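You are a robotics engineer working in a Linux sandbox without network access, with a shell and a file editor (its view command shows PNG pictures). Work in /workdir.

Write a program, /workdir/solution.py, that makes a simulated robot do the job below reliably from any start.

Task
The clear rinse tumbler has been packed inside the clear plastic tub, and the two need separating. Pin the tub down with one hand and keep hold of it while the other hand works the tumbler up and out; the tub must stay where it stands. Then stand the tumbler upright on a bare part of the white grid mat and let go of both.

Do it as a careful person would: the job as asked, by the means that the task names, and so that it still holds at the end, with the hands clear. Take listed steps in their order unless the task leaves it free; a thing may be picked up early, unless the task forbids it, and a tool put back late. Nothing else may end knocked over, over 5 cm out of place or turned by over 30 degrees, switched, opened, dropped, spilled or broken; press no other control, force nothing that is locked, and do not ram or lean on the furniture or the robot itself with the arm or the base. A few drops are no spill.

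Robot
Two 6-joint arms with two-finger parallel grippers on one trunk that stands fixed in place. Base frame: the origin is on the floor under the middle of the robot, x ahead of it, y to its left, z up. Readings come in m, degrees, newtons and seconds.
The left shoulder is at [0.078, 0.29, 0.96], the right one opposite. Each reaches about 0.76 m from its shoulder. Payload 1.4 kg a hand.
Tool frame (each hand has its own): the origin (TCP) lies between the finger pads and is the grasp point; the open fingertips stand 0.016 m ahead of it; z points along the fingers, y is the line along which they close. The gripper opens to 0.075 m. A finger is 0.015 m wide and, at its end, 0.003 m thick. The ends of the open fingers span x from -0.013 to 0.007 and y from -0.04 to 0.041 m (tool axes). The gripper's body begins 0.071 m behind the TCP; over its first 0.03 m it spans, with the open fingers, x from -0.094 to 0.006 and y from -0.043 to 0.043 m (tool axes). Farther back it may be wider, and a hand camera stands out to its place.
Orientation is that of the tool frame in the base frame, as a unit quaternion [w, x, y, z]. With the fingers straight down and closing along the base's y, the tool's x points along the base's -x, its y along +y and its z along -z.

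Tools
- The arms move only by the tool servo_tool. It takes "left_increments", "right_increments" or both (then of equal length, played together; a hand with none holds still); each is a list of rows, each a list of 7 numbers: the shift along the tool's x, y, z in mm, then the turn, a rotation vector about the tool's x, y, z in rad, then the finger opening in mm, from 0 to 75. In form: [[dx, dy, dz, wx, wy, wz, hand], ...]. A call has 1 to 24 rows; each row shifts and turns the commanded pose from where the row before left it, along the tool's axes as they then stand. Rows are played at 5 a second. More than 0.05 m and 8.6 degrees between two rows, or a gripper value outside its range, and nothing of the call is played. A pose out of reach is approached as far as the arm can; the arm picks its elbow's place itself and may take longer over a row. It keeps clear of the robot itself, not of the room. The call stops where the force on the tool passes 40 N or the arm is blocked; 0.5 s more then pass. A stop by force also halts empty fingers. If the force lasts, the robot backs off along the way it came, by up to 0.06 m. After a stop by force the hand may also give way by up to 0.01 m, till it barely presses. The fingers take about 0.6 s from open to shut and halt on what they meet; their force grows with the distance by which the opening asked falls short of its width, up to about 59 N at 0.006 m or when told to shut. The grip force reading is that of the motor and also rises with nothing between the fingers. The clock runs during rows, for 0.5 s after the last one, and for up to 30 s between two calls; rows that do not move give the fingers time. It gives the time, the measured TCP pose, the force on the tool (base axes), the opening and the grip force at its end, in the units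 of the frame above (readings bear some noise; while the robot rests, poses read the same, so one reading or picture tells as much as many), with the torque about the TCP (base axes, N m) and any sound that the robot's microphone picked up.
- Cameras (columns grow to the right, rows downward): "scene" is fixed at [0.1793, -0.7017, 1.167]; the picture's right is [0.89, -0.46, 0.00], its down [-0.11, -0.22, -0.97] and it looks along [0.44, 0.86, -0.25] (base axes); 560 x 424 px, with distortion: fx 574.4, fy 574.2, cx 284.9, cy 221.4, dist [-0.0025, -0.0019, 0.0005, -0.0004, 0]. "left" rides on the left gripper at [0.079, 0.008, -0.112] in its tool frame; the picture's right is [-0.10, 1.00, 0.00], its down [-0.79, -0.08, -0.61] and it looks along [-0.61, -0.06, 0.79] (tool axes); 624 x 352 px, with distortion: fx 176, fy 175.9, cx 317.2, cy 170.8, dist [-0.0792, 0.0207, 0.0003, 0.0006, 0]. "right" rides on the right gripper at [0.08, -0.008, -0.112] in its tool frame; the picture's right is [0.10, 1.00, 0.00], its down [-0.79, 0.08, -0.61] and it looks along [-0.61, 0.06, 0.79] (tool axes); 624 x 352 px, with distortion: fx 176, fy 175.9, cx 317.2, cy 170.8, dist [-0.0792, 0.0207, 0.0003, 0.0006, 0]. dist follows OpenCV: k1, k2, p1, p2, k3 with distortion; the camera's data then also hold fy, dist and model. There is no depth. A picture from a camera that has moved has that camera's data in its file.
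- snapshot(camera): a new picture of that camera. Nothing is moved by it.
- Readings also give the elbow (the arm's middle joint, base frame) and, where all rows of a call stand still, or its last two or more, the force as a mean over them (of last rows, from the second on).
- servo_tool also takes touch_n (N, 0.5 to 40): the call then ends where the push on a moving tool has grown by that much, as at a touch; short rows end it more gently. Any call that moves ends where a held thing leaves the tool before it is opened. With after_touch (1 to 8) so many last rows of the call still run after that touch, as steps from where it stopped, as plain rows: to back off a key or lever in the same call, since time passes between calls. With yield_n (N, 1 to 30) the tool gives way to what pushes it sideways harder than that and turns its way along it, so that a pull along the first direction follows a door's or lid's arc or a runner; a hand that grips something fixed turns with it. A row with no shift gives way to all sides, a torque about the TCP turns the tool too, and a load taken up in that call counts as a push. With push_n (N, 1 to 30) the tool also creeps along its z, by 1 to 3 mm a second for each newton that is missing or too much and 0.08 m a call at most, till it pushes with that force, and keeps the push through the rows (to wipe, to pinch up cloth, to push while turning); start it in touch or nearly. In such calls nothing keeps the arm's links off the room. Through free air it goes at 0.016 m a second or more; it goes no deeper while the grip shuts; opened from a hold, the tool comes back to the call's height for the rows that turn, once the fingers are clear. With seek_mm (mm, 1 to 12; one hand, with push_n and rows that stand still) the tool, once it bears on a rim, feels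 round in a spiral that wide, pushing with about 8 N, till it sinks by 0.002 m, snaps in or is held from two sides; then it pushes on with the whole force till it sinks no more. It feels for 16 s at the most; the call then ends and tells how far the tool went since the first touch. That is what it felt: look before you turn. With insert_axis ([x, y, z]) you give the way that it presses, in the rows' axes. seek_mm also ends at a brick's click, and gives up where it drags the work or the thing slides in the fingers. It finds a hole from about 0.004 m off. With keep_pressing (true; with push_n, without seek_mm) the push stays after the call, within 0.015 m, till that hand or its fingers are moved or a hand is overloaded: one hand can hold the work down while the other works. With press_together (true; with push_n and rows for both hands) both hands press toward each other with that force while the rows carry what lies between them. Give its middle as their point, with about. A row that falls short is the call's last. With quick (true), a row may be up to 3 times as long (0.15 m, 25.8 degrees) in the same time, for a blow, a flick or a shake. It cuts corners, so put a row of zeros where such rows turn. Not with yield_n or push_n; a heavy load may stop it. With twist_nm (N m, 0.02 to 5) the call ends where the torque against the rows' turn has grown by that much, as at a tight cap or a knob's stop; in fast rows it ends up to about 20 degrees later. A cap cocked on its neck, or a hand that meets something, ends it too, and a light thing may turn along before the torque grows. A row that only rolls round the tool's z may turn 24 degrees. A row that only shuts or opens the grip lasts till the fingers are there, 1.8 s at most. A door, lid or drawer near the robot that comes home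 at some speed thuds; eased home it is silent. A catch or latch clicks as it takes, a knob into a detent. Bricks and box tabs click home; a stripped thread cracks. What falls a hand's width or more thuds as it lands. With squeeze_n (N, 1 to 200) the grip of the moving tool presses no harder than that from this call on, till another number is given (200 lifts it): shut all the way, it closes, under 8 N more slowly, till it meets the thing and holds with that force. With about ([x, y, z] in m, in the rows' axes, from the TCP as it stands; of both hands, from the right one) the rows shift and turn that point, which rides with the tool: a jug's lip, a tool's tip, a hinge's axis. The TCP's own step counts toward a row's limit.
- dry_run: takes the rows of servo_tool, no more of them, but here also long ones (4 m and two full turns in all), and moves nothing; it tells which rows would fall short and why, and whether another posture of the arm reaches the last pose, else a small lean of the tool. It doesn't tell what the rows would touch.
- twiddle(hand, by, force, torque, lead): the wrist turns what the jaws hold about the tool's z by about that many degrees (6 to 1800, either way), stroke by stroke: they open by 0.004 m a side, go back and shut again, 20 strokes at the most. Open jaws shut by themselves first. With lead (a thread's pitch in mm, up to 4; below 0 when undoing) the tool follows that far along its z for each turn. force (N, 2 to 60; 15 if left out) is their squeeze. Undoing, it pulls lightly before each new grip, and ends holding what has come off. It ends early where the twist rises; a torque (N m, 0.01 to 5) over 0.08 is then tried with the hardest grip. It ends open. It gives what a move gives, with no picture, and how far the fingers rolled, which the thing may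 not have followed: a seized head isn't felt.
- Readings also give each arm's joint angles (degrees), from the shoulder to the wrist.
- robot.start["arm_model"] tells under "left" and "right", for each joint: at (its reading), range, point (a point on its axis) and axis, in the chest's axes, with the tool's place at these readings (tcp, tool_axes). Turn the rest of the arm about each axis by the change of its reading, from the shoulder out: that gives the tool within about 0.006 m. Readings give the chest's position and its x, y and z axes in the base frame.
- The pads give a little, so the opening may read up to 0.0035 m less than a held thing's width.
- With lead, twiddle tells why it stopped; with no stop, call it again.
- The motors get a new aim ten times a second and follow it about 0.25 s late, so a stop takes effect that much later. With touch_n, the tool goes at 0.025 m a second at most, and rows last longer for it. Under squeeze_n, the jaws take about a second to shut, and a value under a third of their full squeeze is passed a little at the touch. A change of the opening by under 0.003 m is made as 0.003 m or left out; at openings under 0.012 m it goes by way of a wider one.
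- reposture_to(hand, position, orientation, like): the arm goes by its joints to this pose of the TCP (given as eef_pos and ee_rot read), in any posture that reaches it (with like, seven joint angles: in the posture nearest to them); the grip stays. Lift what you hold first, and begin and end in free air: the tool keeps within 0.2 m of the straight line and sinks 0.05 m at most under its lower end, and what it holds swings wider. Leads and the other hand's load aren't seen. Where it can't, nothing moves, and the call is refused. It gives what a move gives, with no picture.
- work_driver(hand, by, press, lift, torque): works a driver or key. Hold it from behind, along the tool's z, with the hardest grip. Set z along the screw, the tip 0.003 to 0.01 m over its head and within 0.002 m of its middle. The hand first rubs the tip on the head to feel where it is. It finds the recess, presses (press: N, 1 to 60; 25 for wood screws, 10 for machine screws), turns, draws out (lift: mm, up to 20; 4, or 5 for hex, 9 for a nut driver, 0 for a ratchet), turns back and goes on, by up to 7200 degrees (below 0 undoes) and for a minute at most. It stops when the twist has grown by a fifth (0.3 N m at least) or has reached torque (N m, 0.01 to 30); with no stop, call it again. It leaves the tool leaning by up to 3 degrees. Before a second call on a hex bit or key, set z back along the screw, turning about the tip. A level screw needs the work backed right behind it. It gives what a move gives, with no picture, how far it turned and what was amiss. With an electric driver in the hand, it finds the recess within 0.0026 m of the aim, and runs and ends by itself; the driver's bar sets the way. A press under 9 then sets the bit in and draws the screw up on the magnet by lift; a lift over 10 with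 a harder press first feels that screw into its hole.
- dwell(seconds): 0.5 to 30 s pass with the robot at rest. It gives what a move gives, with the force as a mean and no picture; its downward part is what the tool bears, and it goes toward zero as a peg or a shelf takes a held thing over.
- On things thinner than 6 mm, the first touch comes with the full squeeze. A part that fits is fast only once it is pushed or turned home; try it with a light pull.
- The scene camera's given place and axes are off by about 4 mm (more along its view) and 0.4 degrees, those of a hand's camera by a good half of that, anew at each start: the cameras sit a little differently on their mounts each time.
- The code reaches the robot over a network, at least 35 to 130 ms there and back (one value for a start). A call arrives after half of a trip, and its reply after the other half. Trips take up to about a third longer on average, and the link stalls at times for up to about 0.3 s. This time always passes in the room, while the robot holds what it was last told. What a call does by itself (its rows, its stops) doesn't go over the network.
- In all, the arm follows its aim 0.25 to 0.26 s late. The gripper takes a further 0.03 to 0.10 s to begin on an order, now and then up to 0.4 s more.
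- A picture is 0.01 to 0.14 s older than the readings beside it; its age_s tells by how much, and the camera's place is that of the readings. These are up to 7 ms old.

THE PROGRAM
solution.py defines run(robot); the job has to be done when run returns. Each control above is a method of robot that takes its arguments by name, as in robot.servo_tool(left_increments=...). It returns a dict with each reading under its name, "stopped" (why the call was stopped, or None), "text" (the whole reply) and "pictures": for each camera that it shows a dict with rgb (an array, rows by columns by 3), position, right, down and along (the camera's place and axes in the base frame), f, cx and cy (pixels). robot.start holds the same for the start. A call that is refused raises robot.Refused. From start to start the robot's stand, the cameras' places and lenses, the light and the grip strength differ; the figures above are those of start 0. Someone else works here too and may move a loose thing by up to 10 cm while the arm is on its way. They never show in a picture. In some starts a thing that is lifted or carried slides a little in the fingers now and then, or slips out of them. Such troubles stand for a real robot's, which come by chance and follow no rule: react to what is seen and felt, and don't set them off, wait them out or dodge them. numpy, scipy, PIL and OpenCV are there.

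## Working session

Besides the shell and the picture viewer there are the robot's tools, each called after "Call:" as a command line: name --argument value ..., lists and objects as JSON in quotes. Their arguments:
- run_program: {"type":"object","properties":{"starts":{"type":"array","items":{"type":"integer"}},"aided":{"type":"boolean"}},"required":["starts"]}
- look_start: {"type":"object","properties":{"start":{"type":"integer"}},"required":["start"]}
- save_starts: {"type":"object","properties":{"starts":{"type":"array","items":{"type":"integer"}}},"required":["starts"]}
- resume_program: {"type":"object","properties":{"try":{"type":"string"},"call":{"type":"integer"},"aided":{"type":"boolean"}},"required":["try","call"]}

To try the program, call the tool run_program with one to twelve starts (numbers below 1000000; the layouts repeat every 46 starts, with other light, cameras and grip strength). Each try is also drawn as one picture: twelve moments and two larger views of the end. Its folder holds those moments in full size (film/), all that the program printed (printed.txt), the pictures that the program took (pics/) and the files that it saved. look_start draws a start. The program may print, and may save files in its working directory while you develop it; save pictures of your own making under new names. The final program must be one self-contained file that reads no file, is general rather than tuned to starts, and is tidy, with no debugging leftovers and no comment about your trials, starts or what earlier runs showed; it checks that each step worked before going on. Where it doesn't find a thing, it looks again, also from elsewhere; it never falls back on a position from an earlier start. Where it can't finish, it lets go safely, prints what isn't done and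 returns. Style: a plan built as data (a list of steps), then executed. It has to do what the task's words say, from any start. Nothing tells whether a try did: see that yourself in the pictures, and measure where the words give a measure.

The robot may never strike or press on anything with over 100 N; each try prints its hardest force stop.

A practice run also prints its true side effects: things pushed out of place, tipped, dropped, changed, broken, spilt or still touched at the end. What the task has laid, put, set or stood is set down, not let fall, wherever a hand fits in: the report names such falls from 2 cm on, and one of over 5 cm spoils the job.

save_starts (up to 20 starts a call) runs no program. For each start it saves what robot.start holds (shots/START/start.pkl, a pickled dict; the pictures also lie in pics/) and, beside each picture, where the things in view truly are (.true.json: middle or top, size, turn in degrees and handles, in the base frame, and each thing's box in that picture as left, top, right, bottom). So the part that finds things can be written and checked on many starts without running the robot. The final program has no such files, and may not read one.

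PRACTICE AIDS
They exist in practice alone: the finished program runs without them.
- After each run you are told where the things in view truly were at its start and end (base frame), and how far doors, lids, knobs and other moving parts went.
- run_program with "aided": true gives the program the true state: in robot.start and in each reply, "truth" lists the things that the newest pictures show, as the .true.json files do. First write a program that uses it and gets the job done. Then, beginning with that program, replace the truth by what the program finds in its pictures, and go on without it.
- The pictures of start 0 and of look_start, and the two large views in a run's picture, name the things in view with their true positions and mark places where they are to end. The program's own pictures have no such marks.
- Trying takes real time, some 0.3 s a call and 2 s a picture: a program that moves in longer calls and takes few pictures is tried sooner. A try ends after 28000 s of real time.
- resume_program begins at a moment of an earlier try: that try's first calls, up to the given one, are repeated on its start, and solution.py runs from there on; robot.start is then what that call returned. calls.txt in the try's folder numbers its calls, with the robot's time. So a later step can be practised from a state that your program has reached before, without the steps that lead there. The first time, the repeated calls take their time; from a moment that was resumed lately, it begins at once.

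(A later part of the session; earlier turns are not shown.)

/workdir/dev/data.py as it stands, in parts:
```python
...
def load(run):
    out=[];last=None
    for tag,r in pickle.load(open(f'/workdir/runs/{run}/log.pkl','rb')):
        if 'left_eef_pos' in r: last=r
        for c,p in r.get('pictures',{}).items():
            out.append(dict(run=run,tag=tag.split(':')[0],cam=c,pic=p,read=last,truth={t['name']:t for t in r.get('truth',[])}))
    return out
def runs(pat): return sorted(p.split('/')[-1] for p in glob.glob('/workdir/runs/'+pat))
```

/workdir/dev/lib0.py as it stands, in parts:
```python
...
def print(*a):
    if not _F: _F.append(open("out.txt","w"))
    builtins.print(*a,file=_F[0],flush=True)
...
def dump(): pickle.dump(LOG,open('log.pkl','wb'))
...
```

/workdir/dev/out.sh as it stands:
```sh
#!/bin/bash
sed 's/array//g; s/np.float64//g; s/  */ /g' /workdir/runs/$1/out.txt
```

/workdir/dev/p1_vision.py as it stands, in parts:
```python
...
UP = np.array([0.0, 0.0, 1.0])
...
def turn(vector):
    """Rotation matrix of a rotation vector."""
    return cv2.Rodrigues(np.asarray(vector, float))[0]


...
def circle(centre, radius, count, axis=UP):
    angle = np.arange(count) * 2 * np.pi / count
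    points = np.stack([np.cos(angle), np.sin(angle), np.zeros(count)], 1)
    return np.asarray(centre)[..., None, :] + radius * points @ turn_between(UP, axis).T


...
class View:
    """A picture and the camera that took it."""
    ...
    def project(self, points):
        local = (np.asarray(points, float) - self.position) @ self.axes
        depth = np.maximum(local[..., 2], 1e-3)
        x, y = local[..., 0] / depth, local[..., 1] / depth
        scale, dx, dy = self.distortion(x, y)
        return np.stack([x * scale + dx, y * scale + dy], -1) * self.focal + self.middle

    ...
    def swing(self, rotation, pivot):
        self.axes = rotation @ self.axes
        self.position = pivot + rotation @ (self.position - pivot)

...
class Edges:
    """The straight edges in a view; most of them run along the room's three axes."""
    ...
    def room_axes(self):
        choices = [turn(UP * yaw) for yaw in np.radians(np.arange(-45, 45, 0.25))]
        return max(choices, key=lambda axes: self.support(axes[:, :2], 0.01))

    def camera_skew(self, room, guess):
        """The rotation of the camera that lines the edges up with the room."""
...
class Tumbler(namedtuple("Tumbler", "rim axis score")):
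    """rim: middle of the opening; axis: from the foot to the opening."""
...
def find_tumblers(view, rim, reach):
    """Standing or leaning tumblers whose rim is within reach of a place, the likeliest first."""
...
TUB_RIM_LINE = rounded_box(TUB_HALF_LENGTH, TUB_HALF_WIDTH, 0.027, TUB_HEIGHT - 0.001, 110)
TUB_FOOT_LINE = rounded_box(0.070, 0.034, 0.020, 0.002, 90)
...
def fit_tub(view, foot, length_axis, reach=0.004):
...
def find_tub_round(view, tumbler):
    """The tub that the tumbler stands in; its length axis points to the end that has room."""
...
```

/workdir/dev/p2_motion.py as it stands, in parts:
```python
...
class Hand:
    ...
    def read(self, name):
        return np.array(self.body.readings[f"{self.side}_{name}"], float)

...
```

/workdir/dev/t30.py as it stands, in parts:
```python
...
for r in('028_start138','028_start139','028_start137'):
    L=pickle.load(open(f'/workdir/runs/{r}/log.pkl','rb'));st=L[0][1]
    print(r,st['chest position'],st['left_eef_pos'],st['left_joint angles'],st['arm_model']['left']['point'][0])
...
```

```bash
cd /workdir; dev/out.sh 032_start153 | cut -c1-220 | head -120
```

```text
STEP find the tumbler
 #1 2.0 l move [0.389 0.1402 0.9696] e[-1. 0.2 -0.4] [-0.1 0. 0.1] F[4.8, -2.4, 2.7] w0.0262 g0.1 bru[0.495, -0.005, 0.811] y90.0 t0 box[0.495, -0.03, 0.79] y90.0 t0
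 look left skew [-0.7 -3.9 -1.7]
 sight [0.4967 0.0045 0.8513] [-0. 0.] 0.83 [ 0.5365 -0.0152 0.7543] [ 0.894 -0.447] 0.47
STEP find a bare part of the mat
 #3 4.2 l move [0.3888 0.1399 0.9688] e[-1.2 -0.1 -1.2] [0.3 0.5 0. ] F[-3.8, 1.8, -3.4] w0.0262 g0.0 bru[0.495, -0.005, 0.811] y90.0 t0 box[0.495, -0.03, 0.79] y90.0 t0
 look left skew [-0.4 -4.1 -1.8]
 place [0.608 0.166 0.7591]
 #5 6.9 l move [0.5435 0.1665 0.9101] e[0.5 0.5 1. ] [ 0.3 -0.4 0.1] F[-5.8, 1.3, -2.5] w0.0262 g0.0 bru[0.495, -0.005, 0.811] y90.0 t0 box[0.495, -0.03, 0.79] y90.0 t0
 look left skew [ 0.3 -4. -1.5]
 chosen [0.626 0.1735 0.7579] 0.0585
STEP reach for the tumbler
TROUBLE reach for the tumbler the right hand cannot reach [ 0.689 -0.102 0.902]
 #7 8.5 l open [0.5436 0.1666 0.9101] F[-7.0, 1.3, -1.4] w0.0262 g0.0 bru[0.495, -0.005, 0.811] y90.0 t0 box[0.495, -0.03, 0.79] y90.0 t0
 #8 10.5 r open [ 0.2554 -0.0982 1.0136] F[0.7, 0.4, -0.1] w0.0265 g0.1 bru[0.495, -0.005, 0.811] y90.0 t0 box[0.495, -0.03, 0.79] y90.0 t0
STEP find the tumbler
 look left skew [ 0.4 -3.9 -1.3]
 sight [0.4977 0.0049 0.8526] [0. 0.] 0.88 [ 0.5109 -0.0159 0.7556] [ 0.439 -0.899] 0.52
STEP find a bare part of the mat
STEP reach for the tumbler
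 #10 15.3 r move [ 0.5807 -0.1757 0.9037] e[-1.8 -0.2 0. ] [-0. 0.1 -0. ] F[-8.5, -1.3, -0.9] w0.0265 g0.0 bru[0.495, -0.005, 0.811] y90.0 t0 box[0.495, -0.03, 0.79] y90.0 t0
 #11 17.6 l move [0.4814 0.0352 0.9413] e[ 1.7 -1.9 1.7] [-0.9 -0.1 -0.2] F[-2.9, 3.6, -0.3] w0.0262 g0.1 bru[0.495, -0.005, 0.811] y90.0 t0 box[0.495, -0.03, 0.79] y90.0 t0
 look left skew [-0.1 -3.3 -0.9]
 sight [0.4987 0.0078 0.8505] [-0. -0.] 1.0 [ 0.4916 -0.0174 0.7534] [-0.13 -0.991] 0.43
 tilt 44.0
 #13 20.5 l move [0.4996 0.0449 0.8825] e[-1.9 0.4 -3. ] [0.8 0.3 0.3] F[3.0, -2.0, 0.4] w0.0262 g0.1 bru[0.495, -0.005, 0.811] y90.0 t0 box[0.495, -0.03, 0.79] y90.0 t0
 look left skew [-0. -4.2 -0.7]
 close [0.5017 0.0068 0.8472] [-0. -0.] 0.74 [ 3. -1. -3.2]
 #15 23.2 l move [0.5038 0.0443 0.8474] e[-0.7 0.7 1.2] [ 0.2 -0.1 -0.2] F[-0.2, -0.1, 1.8] w0.0262 g0.0 bru[0.495, -0.005, 0.811] y90.0 t0 box[0.495, -0.03, 0.79] y90.0 t0
 #16 24.4 l move [0.5034 0.0446 0.8346] e[-1.1 1. 0.4] [-0.1 -0. -0.2] F[-0.1, 0.6, 2.0] w0.0262 g0.0 bru[0.495, -0.005, 0.811] y90.0 t0 box[0.495, -0.03, 0.79] y90.0 t0
STEP pin the tub
 #17 26.8 r move [ 0.4749 -0.0919 0.8958] e[-0.8 -0.5 -2.5] [-0.2 0.6 -0. ] F[1.3, 0.7, 0.4] w0.0265 g0.1 bru[0.495, -0.005, 0.811] y90.0 t0 box[0.495, -0.03, 0.79] y90.0 t0
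 look right skew [-0.9 -0.2 1.5]
 close [ 0.4922 -0.0024 0.8546] [-0. -0.] 0.77 [-9.5 -9.2 7.4]
 #19 28.4 r move [ 0.4677 -0.0984 0.9073] e[1.5 2.2 1.7] [ 0.2 -0.6 0.5] F[5.5, 3.1, 0.3] w0.0265 g0.1 bru[0.495, -0.005, 0.812] y90.0 t0 box[0.495, -0.03, 0.79] y90.0 t0
 look right skew [-0.8 -0.4 1.4]
 close [ 0.4937 -0.0041 0.8563] [-0. -0.] 0.8 [ 1.5 -1.7 1.7]
 #21 30.3 r move [ 0.469 -0.1023 0.856 ] e[ 1.3 -0. 0.6] [ 0.2 -0. -0.3] F[0.5, 0.7, 1.8] w0.0265 g0.0 bru[0.495, -0.005, 0.813] y90.0 t1 box[0.495, -0.03, 0.79] y90.0 t0
 #22 32.4 r move [ 0.4671 -0.1019 0.8195] e[-0.6 0.4 0.1] [-0.1 -0.1 -0. ] F[-5.0, -3.1, 1.8] w0.0265 g0.1 bru[0.495, -0.004, 0.814] y90.0 t1 box[0.495, -0.03, 0.79] y90.0 t0
 #23 33.6 r move [ 0.4678 -0.1022 0.8094] e[0.1 0.1 2. ] [ 0.2 -0.1 -0.1] F[-1.6, 0.2, 2.4] w0.0265 g0.1 bru[0.495, -0.002, 0.814] y90.0 t5 box[0.495, -0.03, 0.79] y90.0 t0
 #24 34.7 r pinch [ 0.4745 -0.0998 0.81 ] F[-0.7, 0.3, 1.1] w0.0117 g42.1 bru[0.478, 0.002, 0.815] y102.0 t10 box[0.484, -0.027, 0.79] y102.0 t0
 #25 37.1 r move [ 0.4754 -0.1025 0.8071] e[ 0.9 -2.7 -2.9] [-0.9 -0.2 -0.2] F[0.6, 0.3, 14.1] w0.0117 g41.5 bru[0.477, 0.004, 0.816] y102.0 t12 box[0.484, -0.028, 0.79] y102.0 t0
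STEP take hold of the tumbler
 #26 38.2 l pinch [0.4948 0.0325 0.8365] F[-3.4, 1.8, 3.6] w0.008 g51.5 bru[0.476, -0.009, 0.817] y108.0 t1 box[0.483, -0.032, 0.79] y107.0 t0
 gap 99
STEP draw the tumbler out
 #27 41.5 l move [0.4936 0.0338 0.8375] e[-1.2 1.3 -1. ] [ 0.5 0.5 -1.1] F[-0.8, 1.9, -4.9] w0.007 g50.9 bru[0.477, -0.007, 0.819] y110.0 t2 box[0.484, -0.032, 0.791] y107.0 t0
 pull 4.0 1.0 [-0.5 0.3 13.7] [ 0.1 -0.5 0. ]
 #28 44.2 l move [0.4931 0.0338 0.8382] e[-1.7 1.3 -1.3] [ 0.7 0.5 -1. ] F[2.6, -0.3, -4.6] w0.007 g50.9 bru[0.477, -0.007, 0.819] y111.0 t3 box[0.484, -0.032, 0.791] y107.0 t1
 pull 4.0 1.7 [-0.2 0.2 12.7] [ 0.3 -0.5 0. ]
 #29 47.0 l move [0.4932 0.0338 0.8386] e[-1.6 1.3 -1.6] [ 0.5 0.5 -0.8] F[2.7, -1.6, -5.0] w0.0068 g51.4 bru[0.478, -0.007, 0.82] y111.0 t3 box[0.484, -0.032, 0.791] y107.0 t1
 pull 4.0 2.1 [-0.3 0.5 13.2] [ 0.3 -0.5 0. ]
 #30 49.7 l move [0.4935 0.0336 0.8391] e[-1.3 1.1 -1.5] [ 0.5 0.5 -0.7] F[1.8, -0.4, -6.4] w0.0068 g50.6 bru[0.478, -0.007, 0.82] y111.0 t3 box[0.485, -0.032, 0.791] y106.0 t1
 pull 5.0 2.6 [-0.8 0. 13.8] [ 0.3 -0.6 0. ]
 #31 52.5 l move [0.4938 0.0338 0.8399] e[-1. 1.3 -1.2] [ 0.3 0.5 -0.7] F[2.9, -2.4, -6.3] w0.0068 g51.1 bru[0.478, -0.007, 0.821] y111.0 t3 box[0.485, -0.032, 0.791] y106.0 t1
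 pull 6.0 3.4 [ 0.5 0.5 12.4] [ 0.4 -0.6 0. ]
 #32 55.2 l move [0.4937 0.0338 0.8404] e[-1.1 1.3 -1.5] [ 0.2 0.5 -0.6] F[4.4, -2.1, -7.3] w0.0068 g51.3 bru[0.478, -0.007, 0.821] y112.0 t3 box[0.485, -0.033, 0.791] y106.0 t1
 pull 6.0 3.9 [-0.2 0. 12.2] [ 0.4 -0.7 0. ]
 #33 58.0 l move [0.4937 0.0334 0.8408] e[-1.1 0.9 -1.6] [ 0.1 0.5 -0.5] F[2.9, -1.1, -6.0] w0.0066 g51.1 bru[0.479, -0.007, 0.822] y112.0 t3 box[0.485, -0.033, 0.791] y106.0 t1
 pull 6.0 4.3 [ 0.5 0.2 14. ] [ 0.4 -0.8 0. ]
 #34 60.7 l move [0.4931 0.0333 0.8417] e[-1.7 0.8 -1.1] [ 0.2 0.5 -0.3] F[1.4, -0.5, -8.2] w0.0066 g50.7 bru[0.478, -0.007, 0.823] y112.0 t3 box[0.485, -0.033, 0.791] y106.0 t1
 pull 7.0 5.2 [-0.8 1.7 14.4] [ 0.5 -0.8 0. ]
 #35 63.5 l move [0.4934 0.0338 0.8423] e[-1.4 1.3 -1.4] [ 0.1 0.7 -0.3] F[3.2, -1.0, -8.0] w0.0066 g50.5 bru[0.479, -0.007, 0.823] y112.0 t3 box[0.485, -0.033, 0.791] y106.0 t1
 pull 7.0 5.8 [ 0.3 0.6 13.4] [ 0.5 -0.9 0. ]
 #36 66.3 l move [0.4933 0.0335 0.8427] e[-1.5 1. -1.6] [ 0.1 0.6 -0.3] F[2.7, -1.1, -8.9] w0.0066 g50.7 bru[0.479, -0.007, 0.824] y112.0 t3 box[0.486, -0.033, 0.791] y106.0 t1
 pull 7.0 6.2 [ 0. 1.5 13.8] [ 0.5 -0.9 0. ]
 #37 69.0 l move [0.4957 0.0295 0.8572] e[ 0.9 -3. 12.5] [-1.3 -0.4 -0.2] F[-0.4, -0.3, -5.3] w0.0065 g50.7 bru[0.482, -0.012, 0.839] y113.0 t4 box[0.486, -0.033, 0.792] y105.0 t1
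 pull 8.0 20.7 [ 0.4 0.6 12.4] [ 0.7 -1. 0. ]
 ODD {'stopped': 'stopped in row 4 (left hand): the held thing left the tool; the commanded pose is now the measured one', 'stopped in row 4 (left hand)': 'the held thing left the tool; the commanded pose is now the meas
TROUBLE draw the tumbler out stopped in row 4 (left hand): the held thing left the tool; the commanded pose is now the measured one
 #39 72.2 l open [0.5057 0.0226 0.8928] F[1.0, -0.3, 0.1] w0.026 g0.1 bru[0.484, -0.015, 0.822] y108.0 t22 box[0.488, -0.032, 0.79] y105.0 t0
 #40 74.2 l move [0.5057 0.0222 0.9308] e[ 0. -0.4 -2. ] [-0. -0.3 0. ] F[-0.6, 0.3, -2.0] w0.026 g0.1 bru[0.484, -0.015, 0.822] y108.0 t22 box[0.488, -0.032, 0.79] y105.0 t0
 #41 75.7 l move [0.4584 0.0406 0.9808] e[0.9 0.7 2.4] [-0.3 -0.1 0.1] F[4.9, -2.1, -0.5] w0.026 g0.1 bru[0.484, -0.015, 0.822] y108.0 t22 box[0.488, -0.032, 0.79] y105.0 t0
STEP find the tumbler
 look left skew [-0.2 -4.4 -0.2]
 #43 79.0 l move [0.3886 0.1405 0.9716] e[-1.4 0.5 1.6] [ 0.5 0.1 -0. ] F[-0.8, 0.0, -2.7] w0.026 g0.0 bru[0.484, -0.015, 0.822] y108.0 t22 box[0.488, -0.032, 0.79] y105.0 t0
 look left skew [-0.6 -4. -1.9]
 #45 81.5 l move [0.3309 0.18 0.9994] e[ 0.9 0. -0.6] [-0.5 -0.5 0. ] F[-1.3, -0.4, -0.5] w0.026 g0.1 bru[0.484, -0.015, 0.822] y108.0 t23 box[0.488, -0.032, 0.79] y105.0 t0
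 look left skew [-0.1 -4. -1.7]
 #47 84.6 l move [0.469 0.1782 0.9674] e[-1. -1.8 -2.6] [-0.3 0.8 -0.2] F[-4.4, 1.0, -2.9] w0.026 g0.1 bru[0.484, -0.016, 0.822] y108.0 t23 box[0.488, -0.032, 0.79] y105.0 t0
 look left skew [ 0.4 -4.2 -1.6]
TROUBLE find the tumbler no standing tumbler is to be seen
 #49 86.9 l open [0.4691 0.1782 0.9675] F[-4.9, 1.4, -1.2] w0.026 g0.2 bru[0.484, -0.016, 0.822] y108.0 t23 box[0.488, -0.032, 0.79] y105.0 t0
STEP find the tumbler
 look left skew [ 0.8 -3.6 -0.6]
 #51 89.7 l move [0.3917 0.1402 0.9711] e[1.7 0.2 1.1] [-0.3 -0.3 0.2] F[7.0, -1.3, 1.8] w0.026 g0.1 bru[0.485, -0.016, 0.822] y108.0 t24 box[0.488, -0.032, 0.79] y105.0 t0
 look left skew [-0.6 -4. -1.5]
 #53 92.3 l move [0.3266 0.1815 1.0007] e[-3.4 1.5 0.7] [ 0.5 0.2 -0.2] F[0.0, -0.8, -0.4] w0.026 g0.1 bru[0.485, -0.016, 0.821] y109.0 t24 box[0.488, -0.032, 0.79] y105.0 t0
 look left skew [-0.7 -3.9 -1.8]
 #55 95.4 l move [0.4713 0.1793 0.9678] e[ 1.3 -0.7 -2.2] [0.2 0.3 0.1] F[-4.7, 0.9, -2.3] w0.026 g0.0 bru[0.485, -0.016, 0.821] y109.0 t25 box[0.488, -0.032, 0.79] y105.0 t0
 look left skew [ 0.4 -4. -1.5]
TROUBLE find the tumbler no standing tumbler is to be seen
 #57 97.8 l open [0.4714 0.1793 0.9679] F[-5.0, 1.0, -2.2] w0.026 g0.0 bru[0.485, -0.017, 0.821] y109.0 t25 box[0.488, -0.032, 0.79] y105.0 t0
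STEP find the tumbler
 look left skew [ 0.4 -3.9 -1.2]
 #59 100.8 l move [0.393 0.1399 0.9697] e[ 3. -0.1 -0.3] [-0.1 -0.6 0.1] F[3.2, -1.6, 1.9] w0.026 g0.1 bru[0.485, -0.017, 0.821] y109.0 t26 box[0.488, -0.032, 0.79] y105.0 t0
 look left skew [-0.4 -4.1 -1.5]
 #61 103.4 l move [0.3309 0.1795 1.0006] e[ 0.9 -0.5 0.6] [-0.4 -0.4 -0.2] F[2.7, -1.4, 1.6] w0.026 g0.0 bru[0.485, -0.017, 0.821] y109.0 t26 box[0.488, -0.032, 0.79] y105.0 t0
 look left skew [-0.3 -4. -1.7]
 #63 106.5 l move [0.4655 0.1803 0.9695] e[-4.5 0.3 -0.5] [0.2 0.6 0.3] F[-5.1, 2.2, -1.3] w0.026 g0.0 bru[0.485, -0.018, 0.82] y109.0 t27 box[0.488, -0.032, 0.79] y105.0 t0
 look left skew [-0.2 -4. -1.6]
TROUBLE find the tumbler no standing tumbler is to be seen
 #65 109.0 l open [0.4656 0.1803 0.9696] F[-5.1, 1.0, -2.1] w0.026 g0.0 bru[0.485, -0.018, 0.82] y109.0 t27 box[0.488, -0.032, 0.79] y105.0 t0
STEP find the tumbler
 look left skew [-0.8 -3.8 -0.8]
 #67 111.7 l move [0.3908 0.1389 0.9704] e[ 0.8 -1.1 0.4] [-0.2 -0.1 -0.2] F[4.4, -1.5, 2.1] w0.026 g0.1 bru[0.485, -0.018, 0.82] y109.0 t27 box[0.488, -0.032, 0.79] y105.0 t0
 look left skew [-0.6 -4.1 -1.6]
 #69 114.3 l move [0.3308 0.1809 1.0004] e[0.8 0.9 0.4] [ 0.1 -0. -0. ] F[2.4, -1.3, 1.3] w0.026 g0.0 bru[0.485, -0.018, 0.82] y109.0 t27 box[0.488, -0.032, 0.79] y105.0 t0
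 look left skew [-0.4 -4.1 -1.8]
 #71 117.5 l move [0.467 0.1789 0.9688] e[-3. -1.1 -1.2] [0.1 0.7 0.1] F[-5.7, 2.3, -2.2] w0.026 g0.1 bru[0.485, -0.018, 0.82] y109.0 t27 box[0.488, -0.032, 0.79] y105.0 t0
 look left skew [ 0.3 -3.9 -1.4]
TROUBLE find the tumbler no standing tumbler is to be seen
 #73 120.0 l open [0.4671 0.1789 0.9689] F[-4.6, 1.1, -1.5] w0.026 g0.1 bru[0.485, -0.018, 0.82] y109.0 t27 box[0.488, -0.032, 0.79] y105.0 t0
STEP find the tumbler
 look left skew [ 0.1 -4. -1.6]
 #75 122.7 l move [0.3934 0.1403 0.9704] e[3.4 0.3 0.4] [-0.1 -0.7 0.1] F[1.4, 0.2, 0.6] w0.026 g0.1 bru[0.485, -0.018, 0.82] y109.0 t27 box[0.488, -0.032, 0.79] y105.0 t0
 look left skew [-0.2 -4. -1.3]
 #77 125.4 l move [0.3293 0.1795 0.9998] e[-0.7 -0.5 -0.2] [-0.3 -0.2 -0.1] F[-1.3, 0.4, -1.6] w0.026 g0.1 bru[0.485, -0.018, 0.82] y109.0 t27 box[0.488, -0.032, 0.79] y105.0 t0
 look left skew [-0.6 -4.2 -1.8]
 #79 128.6 l move [0.4698 0.1796 0.9691] e[-0.2 -0.4 -0.9] [0.3 0.4 0.1] F[-5.8, 1.9, -2.8] w0.026 g0.1 bru[0.485, -0.018, 0.82] y109.0 t27 box[0.488, -0.032, 0.79] y105.0 t0
```

View /workdir/runs/032_start153/film.png

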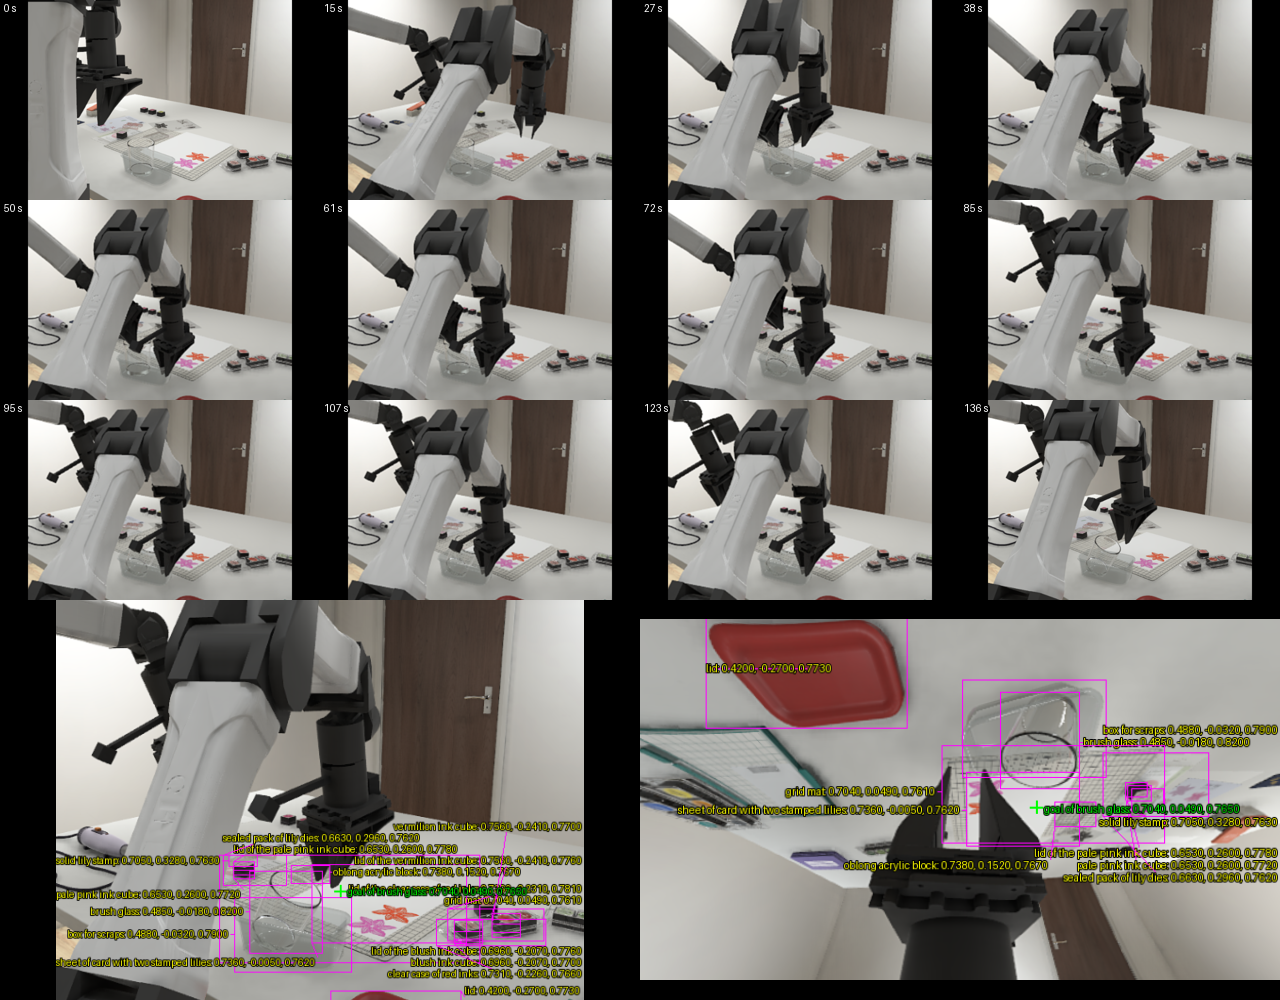

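```bash
cd /workdir; ls runs/032_start153/pics | head -40; cat dev/data.py; cat dev/t33.py | head -60; ls shots | wc -l; ls shots | tr '\n' ' '
```

```text
000_left.json
000_left.png
000_right.json
000_right.png
000_scene.json
000_scene.png
002_left.json
002_left.png
004_left.json
004_left.png
007_left.json
007_left.png
010_left.json
010_left.png
014_left.json
014_left.png
017_left.json
017_left.png
022_right.json
022_right.png
024_right.json
024_right.png
055_left.json
055_left.png
058_left.json
058_left.png
060_left.json
060_left.png
063_left.json
063_left.png
065_left.json
065_left.png
068_left.json
068_left.png
070_left.json
070_left.png
073_left.json
073_left.png
075_left.json
075_left.png
import pickle,glob,numpy as np
def load(run):
    out=[];last=None
    for tag,r in pickle.load(open(f'/workdir/runs/{run}/log.pkl','rb')):
        if 'left_eef_pos' in r: last=r
        for c,p in r.get('pictures',{}).items():
            out.append(dict(run=run,tag=tag.split(':')[0],cam=c,pic=p,read=last,truth={t['name']:t for t in r.get('truth',[])}))
    return out
def runs(pat): return sorted(p.split('/')[-1] for p in glob.glob('/workdir/runs/'+pat))
import sys;sys.path.insert(0,'/workdir/dev')
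from t8 import *
np.set_printoptions(precision=1)
def pose(r,s='left'):return np.array(r[s+'_eef_pos']),Rotation.from_quat(np.roll(r[s+'_ee_rot'],-1)).as_matrix()
for run in ('028_start138','028_start137'):
    L=[x for x in pickle.load(open(f'/workdir/runs/{run}/log.pkl','rb')) if x[0]!='note']
    p0,R0=pose(L[0][1]);v0=View(L[0][1]['pictures']['left']);off=(v0.position-p0)@R0;Rc=R0.T@v0.axes;last=L[0][1]
    for n,(t,r) in enumerate(L[:23]):
        if 'left_eef_pos' in r:
            last=r;print(n,r['time'],np.array(r['left_eef_pos'])*1000,r['left_joint angles'])
        elif 'left' in r.get('pictures',{}):
            v=View(r['pictures']['left']);R=v.axes@Rc.T;p=v.position-R@off;pl,Rl=pose(last)
            print(n,'   snap',(p-pl)*1000,np.degrees(turn_of(R@Rl.T)),r['pictures']['left']['age_s'],[k for k in r if k not in('pictures','truth')])
46
0 1 10 11 12 13 14 15 16 17 18 19 2 20 21 22 23 24 25 26 27 28 29 3 30 31 32 33 34 35 36 37 38 39 4 40 41 42 43 44 45 5 6 7 8 9 
```

```bash
cd /workdir; cat dev/t8.py | head -30; cat > dev/u0.py <<'EOF'
import sys;sys.path.insert(0,'/workdir/dev')
exec(open('/workdir/dev/p1_vision.py').read())
from data import *
np.set_printoptions(precision=3,suppress=True,linewidth=200)
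def pose(r,s):return np.array(r[s+'_eef_pos']),Rotation.from_quat(np.roll(r[s+'_ee_rot'],-1)).as_matrix()
def views(run,tags=None):
    D=load(run); room=Edges(View([d for d in D if d['cam']=='scene'][0]['pic'])).room_axes()
    sk={'left':np.eye(3),'right':np.eye(3)}
    for i,d in enumerate(D):
        if d['tag']=='start' or d['cam']=='scene': continue
        if tags and not d['tag'].startswith(tags): continue
        v=View(d['pic']); s=d['cam']; sk[s]=Edges(v).camera_skew(room,sk[s]); v.swing(sk[s],np.array(d['read'][s+'_eef_pos']))
        d['view']=v; d['i']=i; yield d
def tub_lines(tub):
    R=turn(UP*np.arctan2(tub.length_axis[1],tub.length_axis[0]))
    return [l@R.T+tub.foot for l in (TUB_RIM_LINE,TUB_FOOT_LINE)]
def crop(v,centre,half=(110,80),z=3,lines=(),gain=True):
    c=v.project(centre).astype(int); im=np.pad(v.rgb,((200,200),(200,200),(0,0)))
    c=np.clip(c,[-80,-80],[700,430]); x0,y0=c[0]-half[0],c[1]-half[1]
    im=im[y0+200:y0+200+2*half[1],x0+200:x0+200+2*half[0]].astype(np.float32)
    if gain:
        g=im.mean(2);lo,hi=np.percentile(g[g>60],[2,99]) if (g>60).any() else (0,255); im=np.clip((im-lo)/(hi-lo)*255,0,255)
    im=cv2.resize(im.astype(np.uint8),None,fx=z,fy=z,interpolation=cv2.INTER_CUBIC)
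    for l,col in lines:
        for p in (v.project(l)-[x0,y0]+.5)*z-.5: cv2.circle(im,tuple(np.round(p).astype(int).tolist()),1,col,-1)
    return im
def save(name,ims,cols):
    while len(ims)%cols: ims.append(np.zeros_like(ims[0]))
    cv2.imwrite('/workdir/view/'+name,np.vstack([np.hstack(ims[i:i+cols]) for i in range(0,len(ims),cols)])[...,::-1])
EOF
cat > dev/u1.py <<'EOF'
exec(open('/workdir/dev/u0.py').read())
ims=[]
for d in list(views('032_start153'))[:8]:
    v=d['view'];t=find_tumblers(v,np.array([.495,0,.855]),.04)[0];tub=find_tub_round(v,t)
    good=fit_tub(v,t.foot+[0,-.025,-.005],np.array([0,-1.,0]))
    print(d['tag'],t.rim,tub,good)
    if d['i'] in (3,6,7,8,9,10): ims.append(crop(v,tub.foot+.03*UP,lines=[(l,(255,0,0)) for l in tub_lines(tub)]))
save('a.png',ims,2)
EOF
python dev/u1.py
```

```text
import sys,time;sys.path.insert(0,'/workdir/dev')
from p1_vision import *;from data import *;from mont import *
import p1_vision as V
np.set_printoptions(precision=1,suppress=True,linewidth=200,sign=' ')
def mview(d):
    v=View(d['pic']);v.swing(Edges(v).camera_skew(np.eye(3),np.eye(3)),np.array(d['read'][d['cam']+'_eef_pos']));return v
def matim(m,pl):
    g=np.clip((m.tone-np.median(m.tone[m.grid]) if m.grid.any() else m.tone-5)*300+170,0,255)
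    im=np.dstack([g]*3);im[~m.grid]*=[1,.6,.6];im[m.grid&~m.bare]*=[.5,.5,1];im=im.astype(np.uint8)
    if pl is not None:
        i=np.round((pl[:2]-m.points[0,0,:2])/m.STEP).astype(int);cv2.circle(im,(int(i[1]),int(i[0])),int(0.035/m.STEP),(0,200,0),1)
    return im[::-1,::-1]
if __name__=='__main__':
  ims=[];lab=[];FR=[]
  for run in runs('007*'):
    D=load(run);g=np.array(D[0]['truth']['brush glass']['centre']);g[2]=0.857;t=np.array(D[0]['truth']['box for scraps']['centre']);o=''
    for d in D:
        if d['cam']=='scene' or d['tag']=='start':continue
        v=mview(d)
        if d['cam']=='left' and d['tag'] in('survey','mat'):
            t0=time.time();c=np.array([0.58,0.1,0.762]) if d['tag']=='survey' else np.array([t[0]+0.13,t[1]+0.2,0.762]);m=Mat(v,c,0.25 if d['tag']=='survey' else 0.15)
            pl=next(m.places(g,0.03),None);ims.append(cv2.resize(matim(m,pl),(250,250),interpolation=cv2.INTER_AREA));lab.append(run[-3:])
            o+=f" {d['tag']} z{m.z*1000-762:.0f} "+(f"{np.round((pl-t)[:2]*1000)} room {m.room_at(pl)*1000:.0f}" if pl is not None else 'none')+f' {time.time()-t0:.1f}s'
        if d['tag']=='mat':continue
        fs=find_tumblers(v,g,0.25)
        if not fs: o+=f' NONE {d["cam"]} {d["tag"]}';continue
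        f=fs[0];tb=find_tub_round(v,f);l=fit_tumbler(v,f.rim,may_lean=True)
        if d['tag'] in('survey','hi'):o+=f' [{f.score:.2f} {tb.score:.2f} z{f.rim[2]*1000-857:.0f}]'
        P,N,W=trace_ring(v,smooth(v.tone,0.7),circle(f.rim-0.082*UP,0.032,96),3)
        FR.append((d['cam'],d['tag'],v,f.rim,P,N,W,np.degrees(l.axis[:2]),(l.rim-f.rim)*1000))
find the tumbler [0.497 0.004 0.851] Tub(foot=array([ 0.537, -0.015,  0.754]), length_axis=array([ 0.894, -0.447,  0.   ]), score=0.46986910700798035) Tub(foot=array([ 0.499, -0.02 ,  0.754]), length_axis=array([-0.093, -0.996,  0.   ]), score=0.5529983043670654)
find a bare part of the mat [0.497 0.005 0.851] Tub(foot=array([ 0.499, -0.019,  0.754]), length_axis=array([-0.105, -0.995,  0.   ]), score=0.49775877594947815) Tub(foot=array([ 0.494, -0.019,  0.754]), length_axis=array([ 0.012, -1.   ,  0.   ]), score=0.5229596495628357)
find a bare part of the mat [0.497 0.005 0.853] Tub(foot=array([ 0.51 , -0.016,  0.756]), length_axis=array([ 0.462, -0.887,  0.   ]), score=0.5247135162353516) Tub(foot=array([ 0.5  , -0.019,  0.756]), length_axis=array([ 0.081, -0.997,  0.   ]), score=0.4946697950363159)
find the tumbler [0.498 0.005 0.853] Tub(foot=array([ 0.511, -0.016,  0.756]), length_axis=array([ 0.436, -0.9  ,  0.   ]), score=0.5295597314834595) Tub(foot=array([ 0.504, -0.018,  0.756]), length_axis=array([-0.056, -0.998,  0.   ]), score=0.4921291768550873)
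reach for the tumbler [0.499 0.008 0.85 ] Tub(foot=array([ 0.492, -0.017,  0.753]), length_axis=array([-0.13 , -0.991,  0.   ]), score=0.43355751037597656) Tub(foot=array([ 0.498, -0.017,  0.753]), length_axis=array([ 0.006, -1.   ,  0.   ]), score=0.43601372838020325)
reach for the tumbler [0.502 0.007 0.847] Tub(foot=array([ 0.506, -0.018,  0.75 ]), length_axis=array([ 0.006, -1.   ,  0.   ]), score=0.5419514775276184) Tub(foot=array([ 0.506, -0.017,  0.75 ]), length_axis=array([-0.003, -1.   ,  0.   ]), score=0.5368754863739014)
pin the tub [ 0.492 -0.002  0.855] Tub(foot=array([ 0.492, -0.029,  0.758]), length_axis=array([ 0.022, -1.   ,  0.   ]), score=0.6437187790870667) Tub(foot=array([ 0.492, -0.029,  0.758]), length_axis=array([ 0.022, -1.   ,  0.   ]), score=0.6430477499961853)
pin the tub [ 0.494 -0.004  0.856] Tub(foot=array([ 0.493, -0.03 ,  0.759]), length_axis=array([ 0.006, -1.   ,  0.   ]), score=0.7178549766540527) Tub(foot=array([ 0.493, -0.029,  0.759]), length_axis=array([ 0.006, -1.   ,  0.   ]), score=0.7171421647071838)
```

View /workdir/view/a.png

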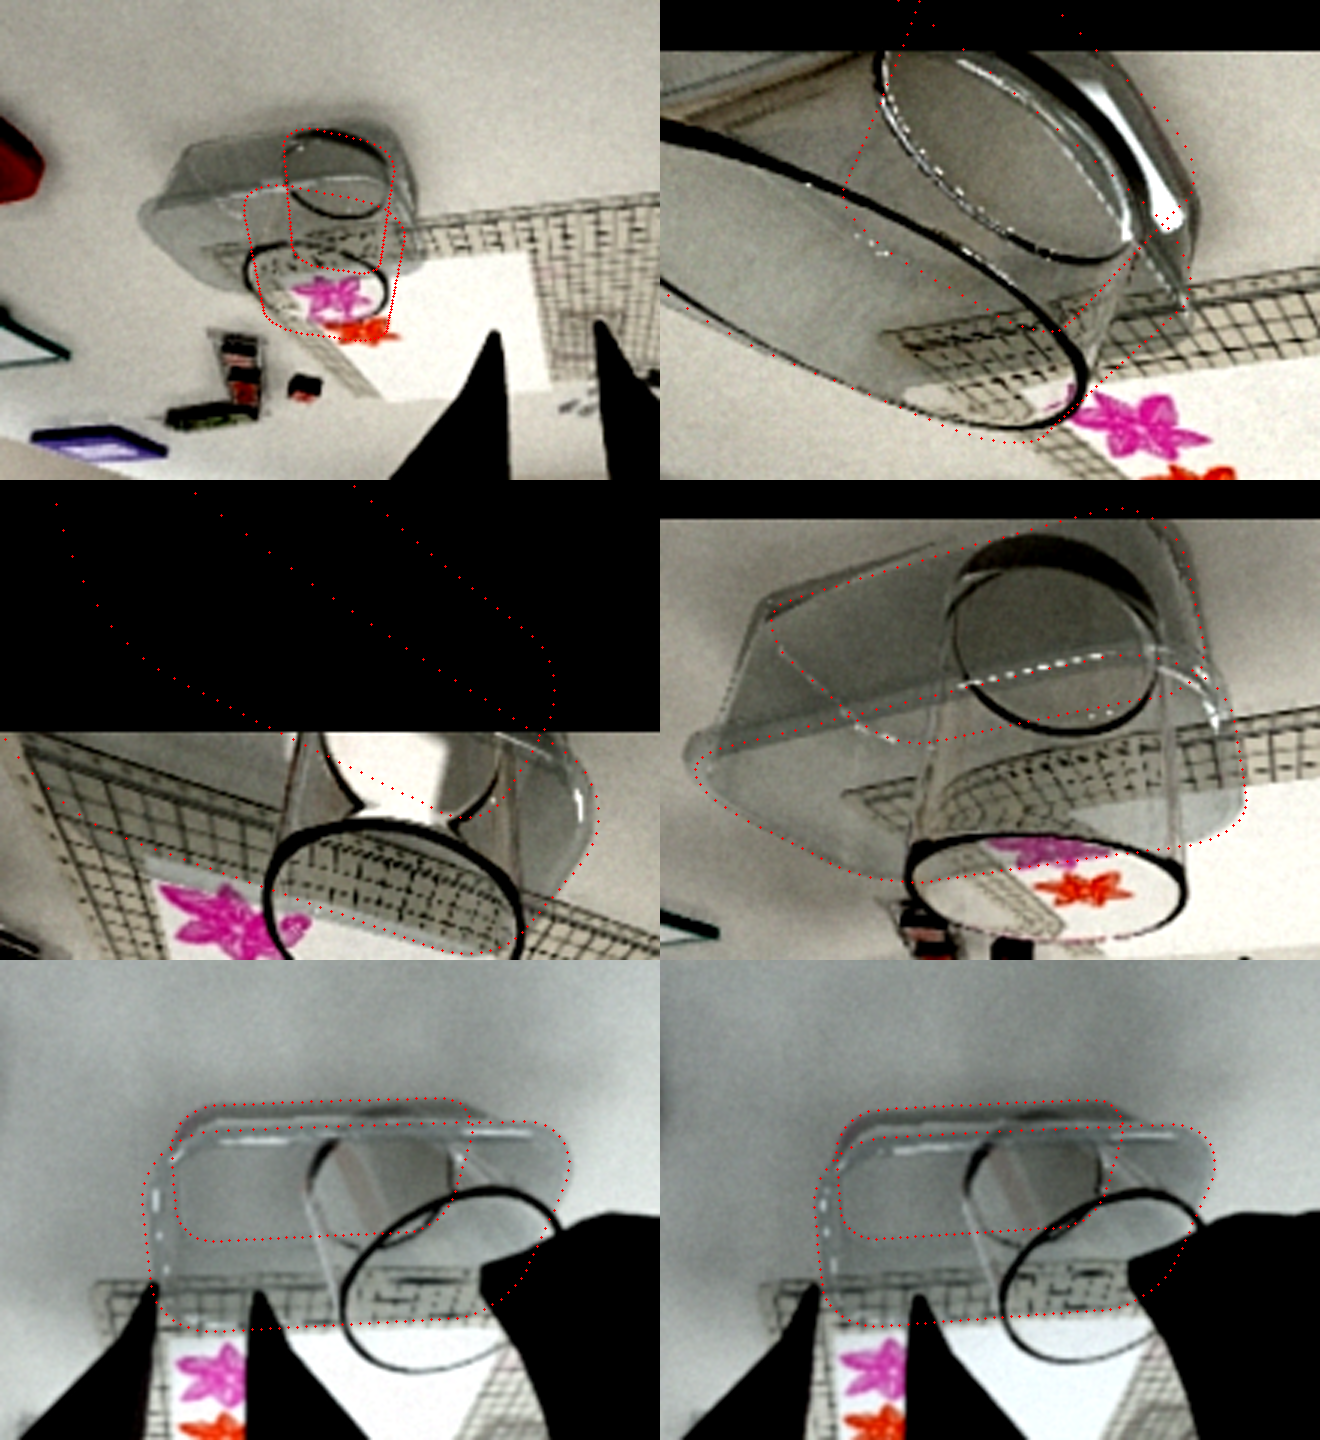

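```bash
cd /workdir; nproc; free -g | head -2; ls runs | sed 's/_.*//' | uniq -c | tr '\n' ' '; cat > dev/u2.py <<'EOF'
exec(open('/workdir/dev/u0.py').read())
import multiprocessing as mp,os
def work(run):
    out=[]
    try:
        for d in views(run):
            if d['tag'].startswith(('take','draw','carry')): break
            if not d['tag'].startswith(('find','reach','pin')): continue
            v=d['view']
            T=d['truth']
            c=np.array(T['brush glass']['centre']) if 'brush glass' in T else None
            if c is None:
                if not out: 
                    f=find_tumblers(v,np.array([.445,0,.857]),.28)
                else: f=find_tumblers(v,out[0]['t'][0],.04)
            else: f=find_tumblers(v,np.r_[c[:2],.857],.04)
            if f: out.append(dict(run=run,tag=d['tag'],cam=d['cam'],pic=d['pic'],pos=v.position,axes=v.axes,t=tuple(f[0]),tcp=np.array(d['read'][d['cam']+'_eef_pos']),truth={k:T[k] for k in T if k in('brush glass','box for scraps')}))
    except Exception as e: print(run,repr(e))
    return out
if __name__=='__main__':
    R=[r for r in runs('0*') if int(r[:3])>=14 and os.path.exists(f'/workdir/runs/{r}/log.pkl')]
    with mp.Pool(4) as p: O=p.map(work,R)
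    pickle.dump(O,open('/workdir/dev/tubviews.pkl','wb'))
    for r,o in zip(R,O): print(r,''.join(d['cam'][0]+d['tag'][:1]+' ' for d in o),end=' | ')
EOF
time OMP_NUM_THREADS=1 python dev/u2.py
```

```text
2
               total        used        free      shared  buff/cache   available
Mem:               3           0           3           0           0           3
      1 004       1 005       3 006      10 007       1 008       1 009       1 010       1 011       1 012       1 013       1 014       1 015       4 016       4 017       1 018       1 019       6 020       1 021       1 022       1 023       1 024       8 025       8 026       8 027       6 028       1 029       1 030       5 031       6 032 015_start110 IndexError('list index out of range')
018_start110 IndexError('list index out of range')
019_start110 IndexError('list index out of range')
014_start110 lf lf lr lr rp  | 015_start110  | 016_start110 lf lf lr lr rp  | 016_start111 lf lf lr lr rp  | 016_start112 lf rf lf lr lr lr rp  | 016_start113 lf lf lr lr rp  | 017_start110 lf lf lr lr rp  | 017_start112 lf rf lf lr lr lr rp  | 017_start114 lf lf lr lr rp  | 017_start115 lf lf lr lr rp  | 018_start110  | 019_start110  | 020_start116 lf lf lr lr rp  | 020_start117 lf lf lr lr rp lf lr lr rp  | 020_start118 lf lf lr lr rp  | 020_start119 lf lf lr lf lf lf lf lf lf  | 020_start120 lf lf lr lr rp  | 020_start121 lf lf lr lr rp  | 021_start119  | 022_start116  | 023_start116  | 024_start116  | 025_start117 lf lf lr lr rp  | 025_start119 lf lf lr lr rp  | 025_start122 lf lf lr lr rp  | 025_start123 lf lf lr lr rp  | 025_start124 lf lf lr lr rp  | 025_start125 lf lf lr lr rp  | 025_start126 lf lf lf lr lr rp  | 025_start127 lf lf lf lr lr rp  | 026_start125 lf lf lr lr rp  | 026_start127 lf lf lr lr rp  |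 026_start128 lf lf lf lr lr rp  | 026_start129 lf lf lf lr lr rp  | 026_start130 lf lf lr lr rp  | 026_start131 lf lf lr lr rp  | 026_start132 lf lf lf lr lr rp  | 026_start133 lf lf lf lr lr rp  | 027_start130 lf lf lf lr lr rp  | 027_start131 lf lf lr lr rp  | 027_start132 lf lf lf lr lr rp  | 027_start134 lf lf lr lr rp  | 027_start135 lf lf lf lr lr rp  | 027_start136 lf lf lf lr lr rp  | 027_start137 lf lf lf lr lr rp  | 027_start138 lf lf lr lr lf lr lr rp rp  | 028_start127 lf lf lf lr lr rp  | 028_start132 lf lf lf lr lr rp  | 028_start134 lf lf lr lr rp  | 028_start137 lf lf lr lr rp  | 028_start138 lf lf lf lf lf lf lr lr rp lf lr lr rp  | 028_start139 lf lf lr lr rp  | 029_start138  | 030_start138  | 031_start138 lf lf lf lr lr rp rp  | 031_start140 lf lf lf lr lr rp rp  | 031_start141 lf lf lf lr lr rp rp  | 031_start143 lf lf lf lr lr rp rp  | 031_start148 lf lf lf lr lr rp rp  | 032_start150 lf lf lf lr lr rp rp  | 032_start151 lf lf lf lr lr rp rp lf lr lr  | 032_start152 lf lf lf lr lr rp rp  | 032_start153 lf lf lf lf lr lr rp rp  | 032_start154 lf lf lf lr lr rp lf lr lr  | 032_start155 lf lf lf lr lr rp rp  | 
real	2m7.134s
user	4m3.851s
sys	0m3.584s
```

```bash
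cd /workdir; cat > dev/u3.py <<'EOF'
exec(open('/workdir/dev/u0.py').read())
import multiprocessing as mp,os
O=pickle.load(open('/workdir/dev/tubviews.pkl','rb'))
def getv(d):
    v=View(d['pic']);v.position=d['pos'];v.axes=d['axes'];return v
def kind(d):
    t=d['t'][0]
    if d['cam']=='right': return 'holder' if d['tag'].startswith('pin') else 'rlook'
    if d['tag'].startswith('reach'): return 'high' if d['tcp'][2]-t[2]>0.06 else 'low'
    return 'lookout' if d['tcp'][2]>0.94 else 'mat'
def work(o):
    out=[]
    for d in o:
        if d['truth'].get('box for scraps',{}).get('yaw',90)not in(90,91,89):continue
        v=getv(d);t=Tumbler(*d['t']);tub=find_tub_round(v,t)
        a=tub.length_axis;off=tub.foot-t.foot
        out.append((d['run'],kind(d),np.degrees(np.arctan2(a[0],-a[1])),off[0]*1000,off[1]*1000+25,tub.score))
    return out
if __name__=='__main__':
    with mp.Pool(2) as p: R=sum(p.map(work,O),[])
    for k in ('lookout','mat','high','low','holder','rlook'):
        X=np.array([r[2:] for r in R if r[1]==k]);print(k,len(X),'median',np.median(X,0),'mad',np.median(abs(X-np.median(X,0)),0)*1.48,'minscore',X[:,3].min())
        print('    bad',[(r[0][:3]+r[0][-4:],*np.round(r[2:],1).tolist()) for r in R if r[1]==k and (abs(r[2])>4 or abs(r[3])>5 or abs(r[4])>6)])
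EOF
time OMP_NUM_THREADS=1 python dev/u3.py
```

```text
lookout 123 median [ 1.051 -1.402  1.276  0.77 ] mad [0.784 0.489 0.737 0.038] minscore 0.46999308466911316
    bad [('016t112', -5.3, 2.1, 0.1, 0.6), ('016t112', -5.6, 2.2, 0.5, 0.6), ('017t112', -5.3, 2.1, 0.1, 0.6), ('017t112', -5.8, 2.4, 0.3, 0.5), ('027t138', -5.6, 2.7, 0.0, 0.6), ('027t138', -8.5, 4.3, -0.4, 0.5), ('028t138', -6.2, 2.8, 1.4, 0.6), ('028t138', -6.2, 2.4, 1.1, 0.5), ('028t138', -5.5, 2.4, 1.1, 0.5), ('028t138', -6.5, 1.0, 1.4, 0.5), ('028t138', -6.9, 2.5, 0.9, 0.5), ('031t138', -6.9, 2.8, 1.1, 0.5), ('031t138', -7.6, 3.5, -0.4, 0.5), ('031t143', -5.9, 2.7, 0.3, 0.6), ('031t148', -5.4, 1.9, 0.5, 0.6), ('032t153', 63.4, 39.8, 5.3, 0.5), ('032t153', -6.0, 1.3, 0.9, 0.5)]
mat 29 median [24.038 12.5    4.189  0.417] mad [35.356 17.955  5.053  0.09 ] minscore 0.2746008336544037
    bad [('025t126', 71.4, 26.4, 13.8, 0.4), ('025t127', 72.7, 25.2, 12.5, 0.4), ('026t128', 73.6, 24.6, 12.7, 0.4), ('026t129', 15.3, 13.2, 0.9, 0.4), ('026t132', 71.6, 24.1, 13.1, 0.4), ('026t133', 70.7, 24.6, 14.3, 0.4), ('027t130', 83.2, 28.9, 15.1, 0.4), ('027t132', 74.3, 24.2, 11.2, 0.3), ('027t135', 73.4, 25.0, 12.0, 0.4), ('027t136', 19.2, 4.9, 7.7, 0.3), ('028t127', 74.0, 27.2, 10.9, 0.4), ('028t132', 75.2, 23.9, 10.0, 0.3), ('031t148', 28.4, 12.5, 4.0, 0.5), ('032t151', 24.0, 11.8, 1.7, 0.4), ('032t151', -179.4, 0.3, 31.3, 0.4), ('032t152', 21.9, 13.6, 3.5, 0.5), ('032t153', 27.5, 12.5, 3.7, 0.5), ('032t153', 26.0, 13.3, 4.2, 0.5), ('032t154', 75.9, 5.6, 23.8, 0.3)]
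high 63 median [ 0.926 -0.338  0.755  0.761] mad [0.53  0.74  0.708 0.038] minscore 0.27255699038505554
    bad [('032t151', 68.9, 6.0, 21.3, 0.3), ('032t153', -7.5, -7.2, -0.1, 0.4), ('032t154', 59.3, 11.2, 19.1, 0.3)]
low 60 median [ 0.865 -0.23   0.135  0.631] mad [0.564 0.825 0.548 0.045] minscore 0.32448798418045044
    bad [('028t134', 1.2, 5.0, -0.4, 0.7), ('032t151', 58.0, 39.2, 6.4, 0.3), ('032t154', -176.4, 2.0, 47.0, 0.4)]
holder 67 median [-0.739 -1.942 -1.092  0.679] mad [1.336 1.25  0.579 0.089] minscore 0.5583650469779968
    bad [('025t123', -4.0, -4.3, -0.6, 0.6), ('026t131', -4.8, -5.4, -1.6, 0.6), ('027t138', -4.6, -5.3, -1.6, 0.6), ('028t127', -4.0, -3.8, -1.1, 0.6), ('028t137', -4.0, -4.1, -1.1, 0.6), ('028t138', -4.9, -3.5, 3.9, 0.6), ('032t150', -4.0, -5.0, -0.1, 0.6), ('032t155', -4.0, -4.2, -0.9, 0.6)]
rlook 2 median [-4.605 -6.625 -1.231  0.606] mad [0.31  0.093 0.176 0.001] minscore 0.6057690382003784
    bad [('016t112', -4.8, -6.7, -1.3, 0.6), ('017t112', -4.4, -6.6, -1.1, 0.6)]
real	0m19.848s
user	0m35.793s
sys	0m0.425s
```

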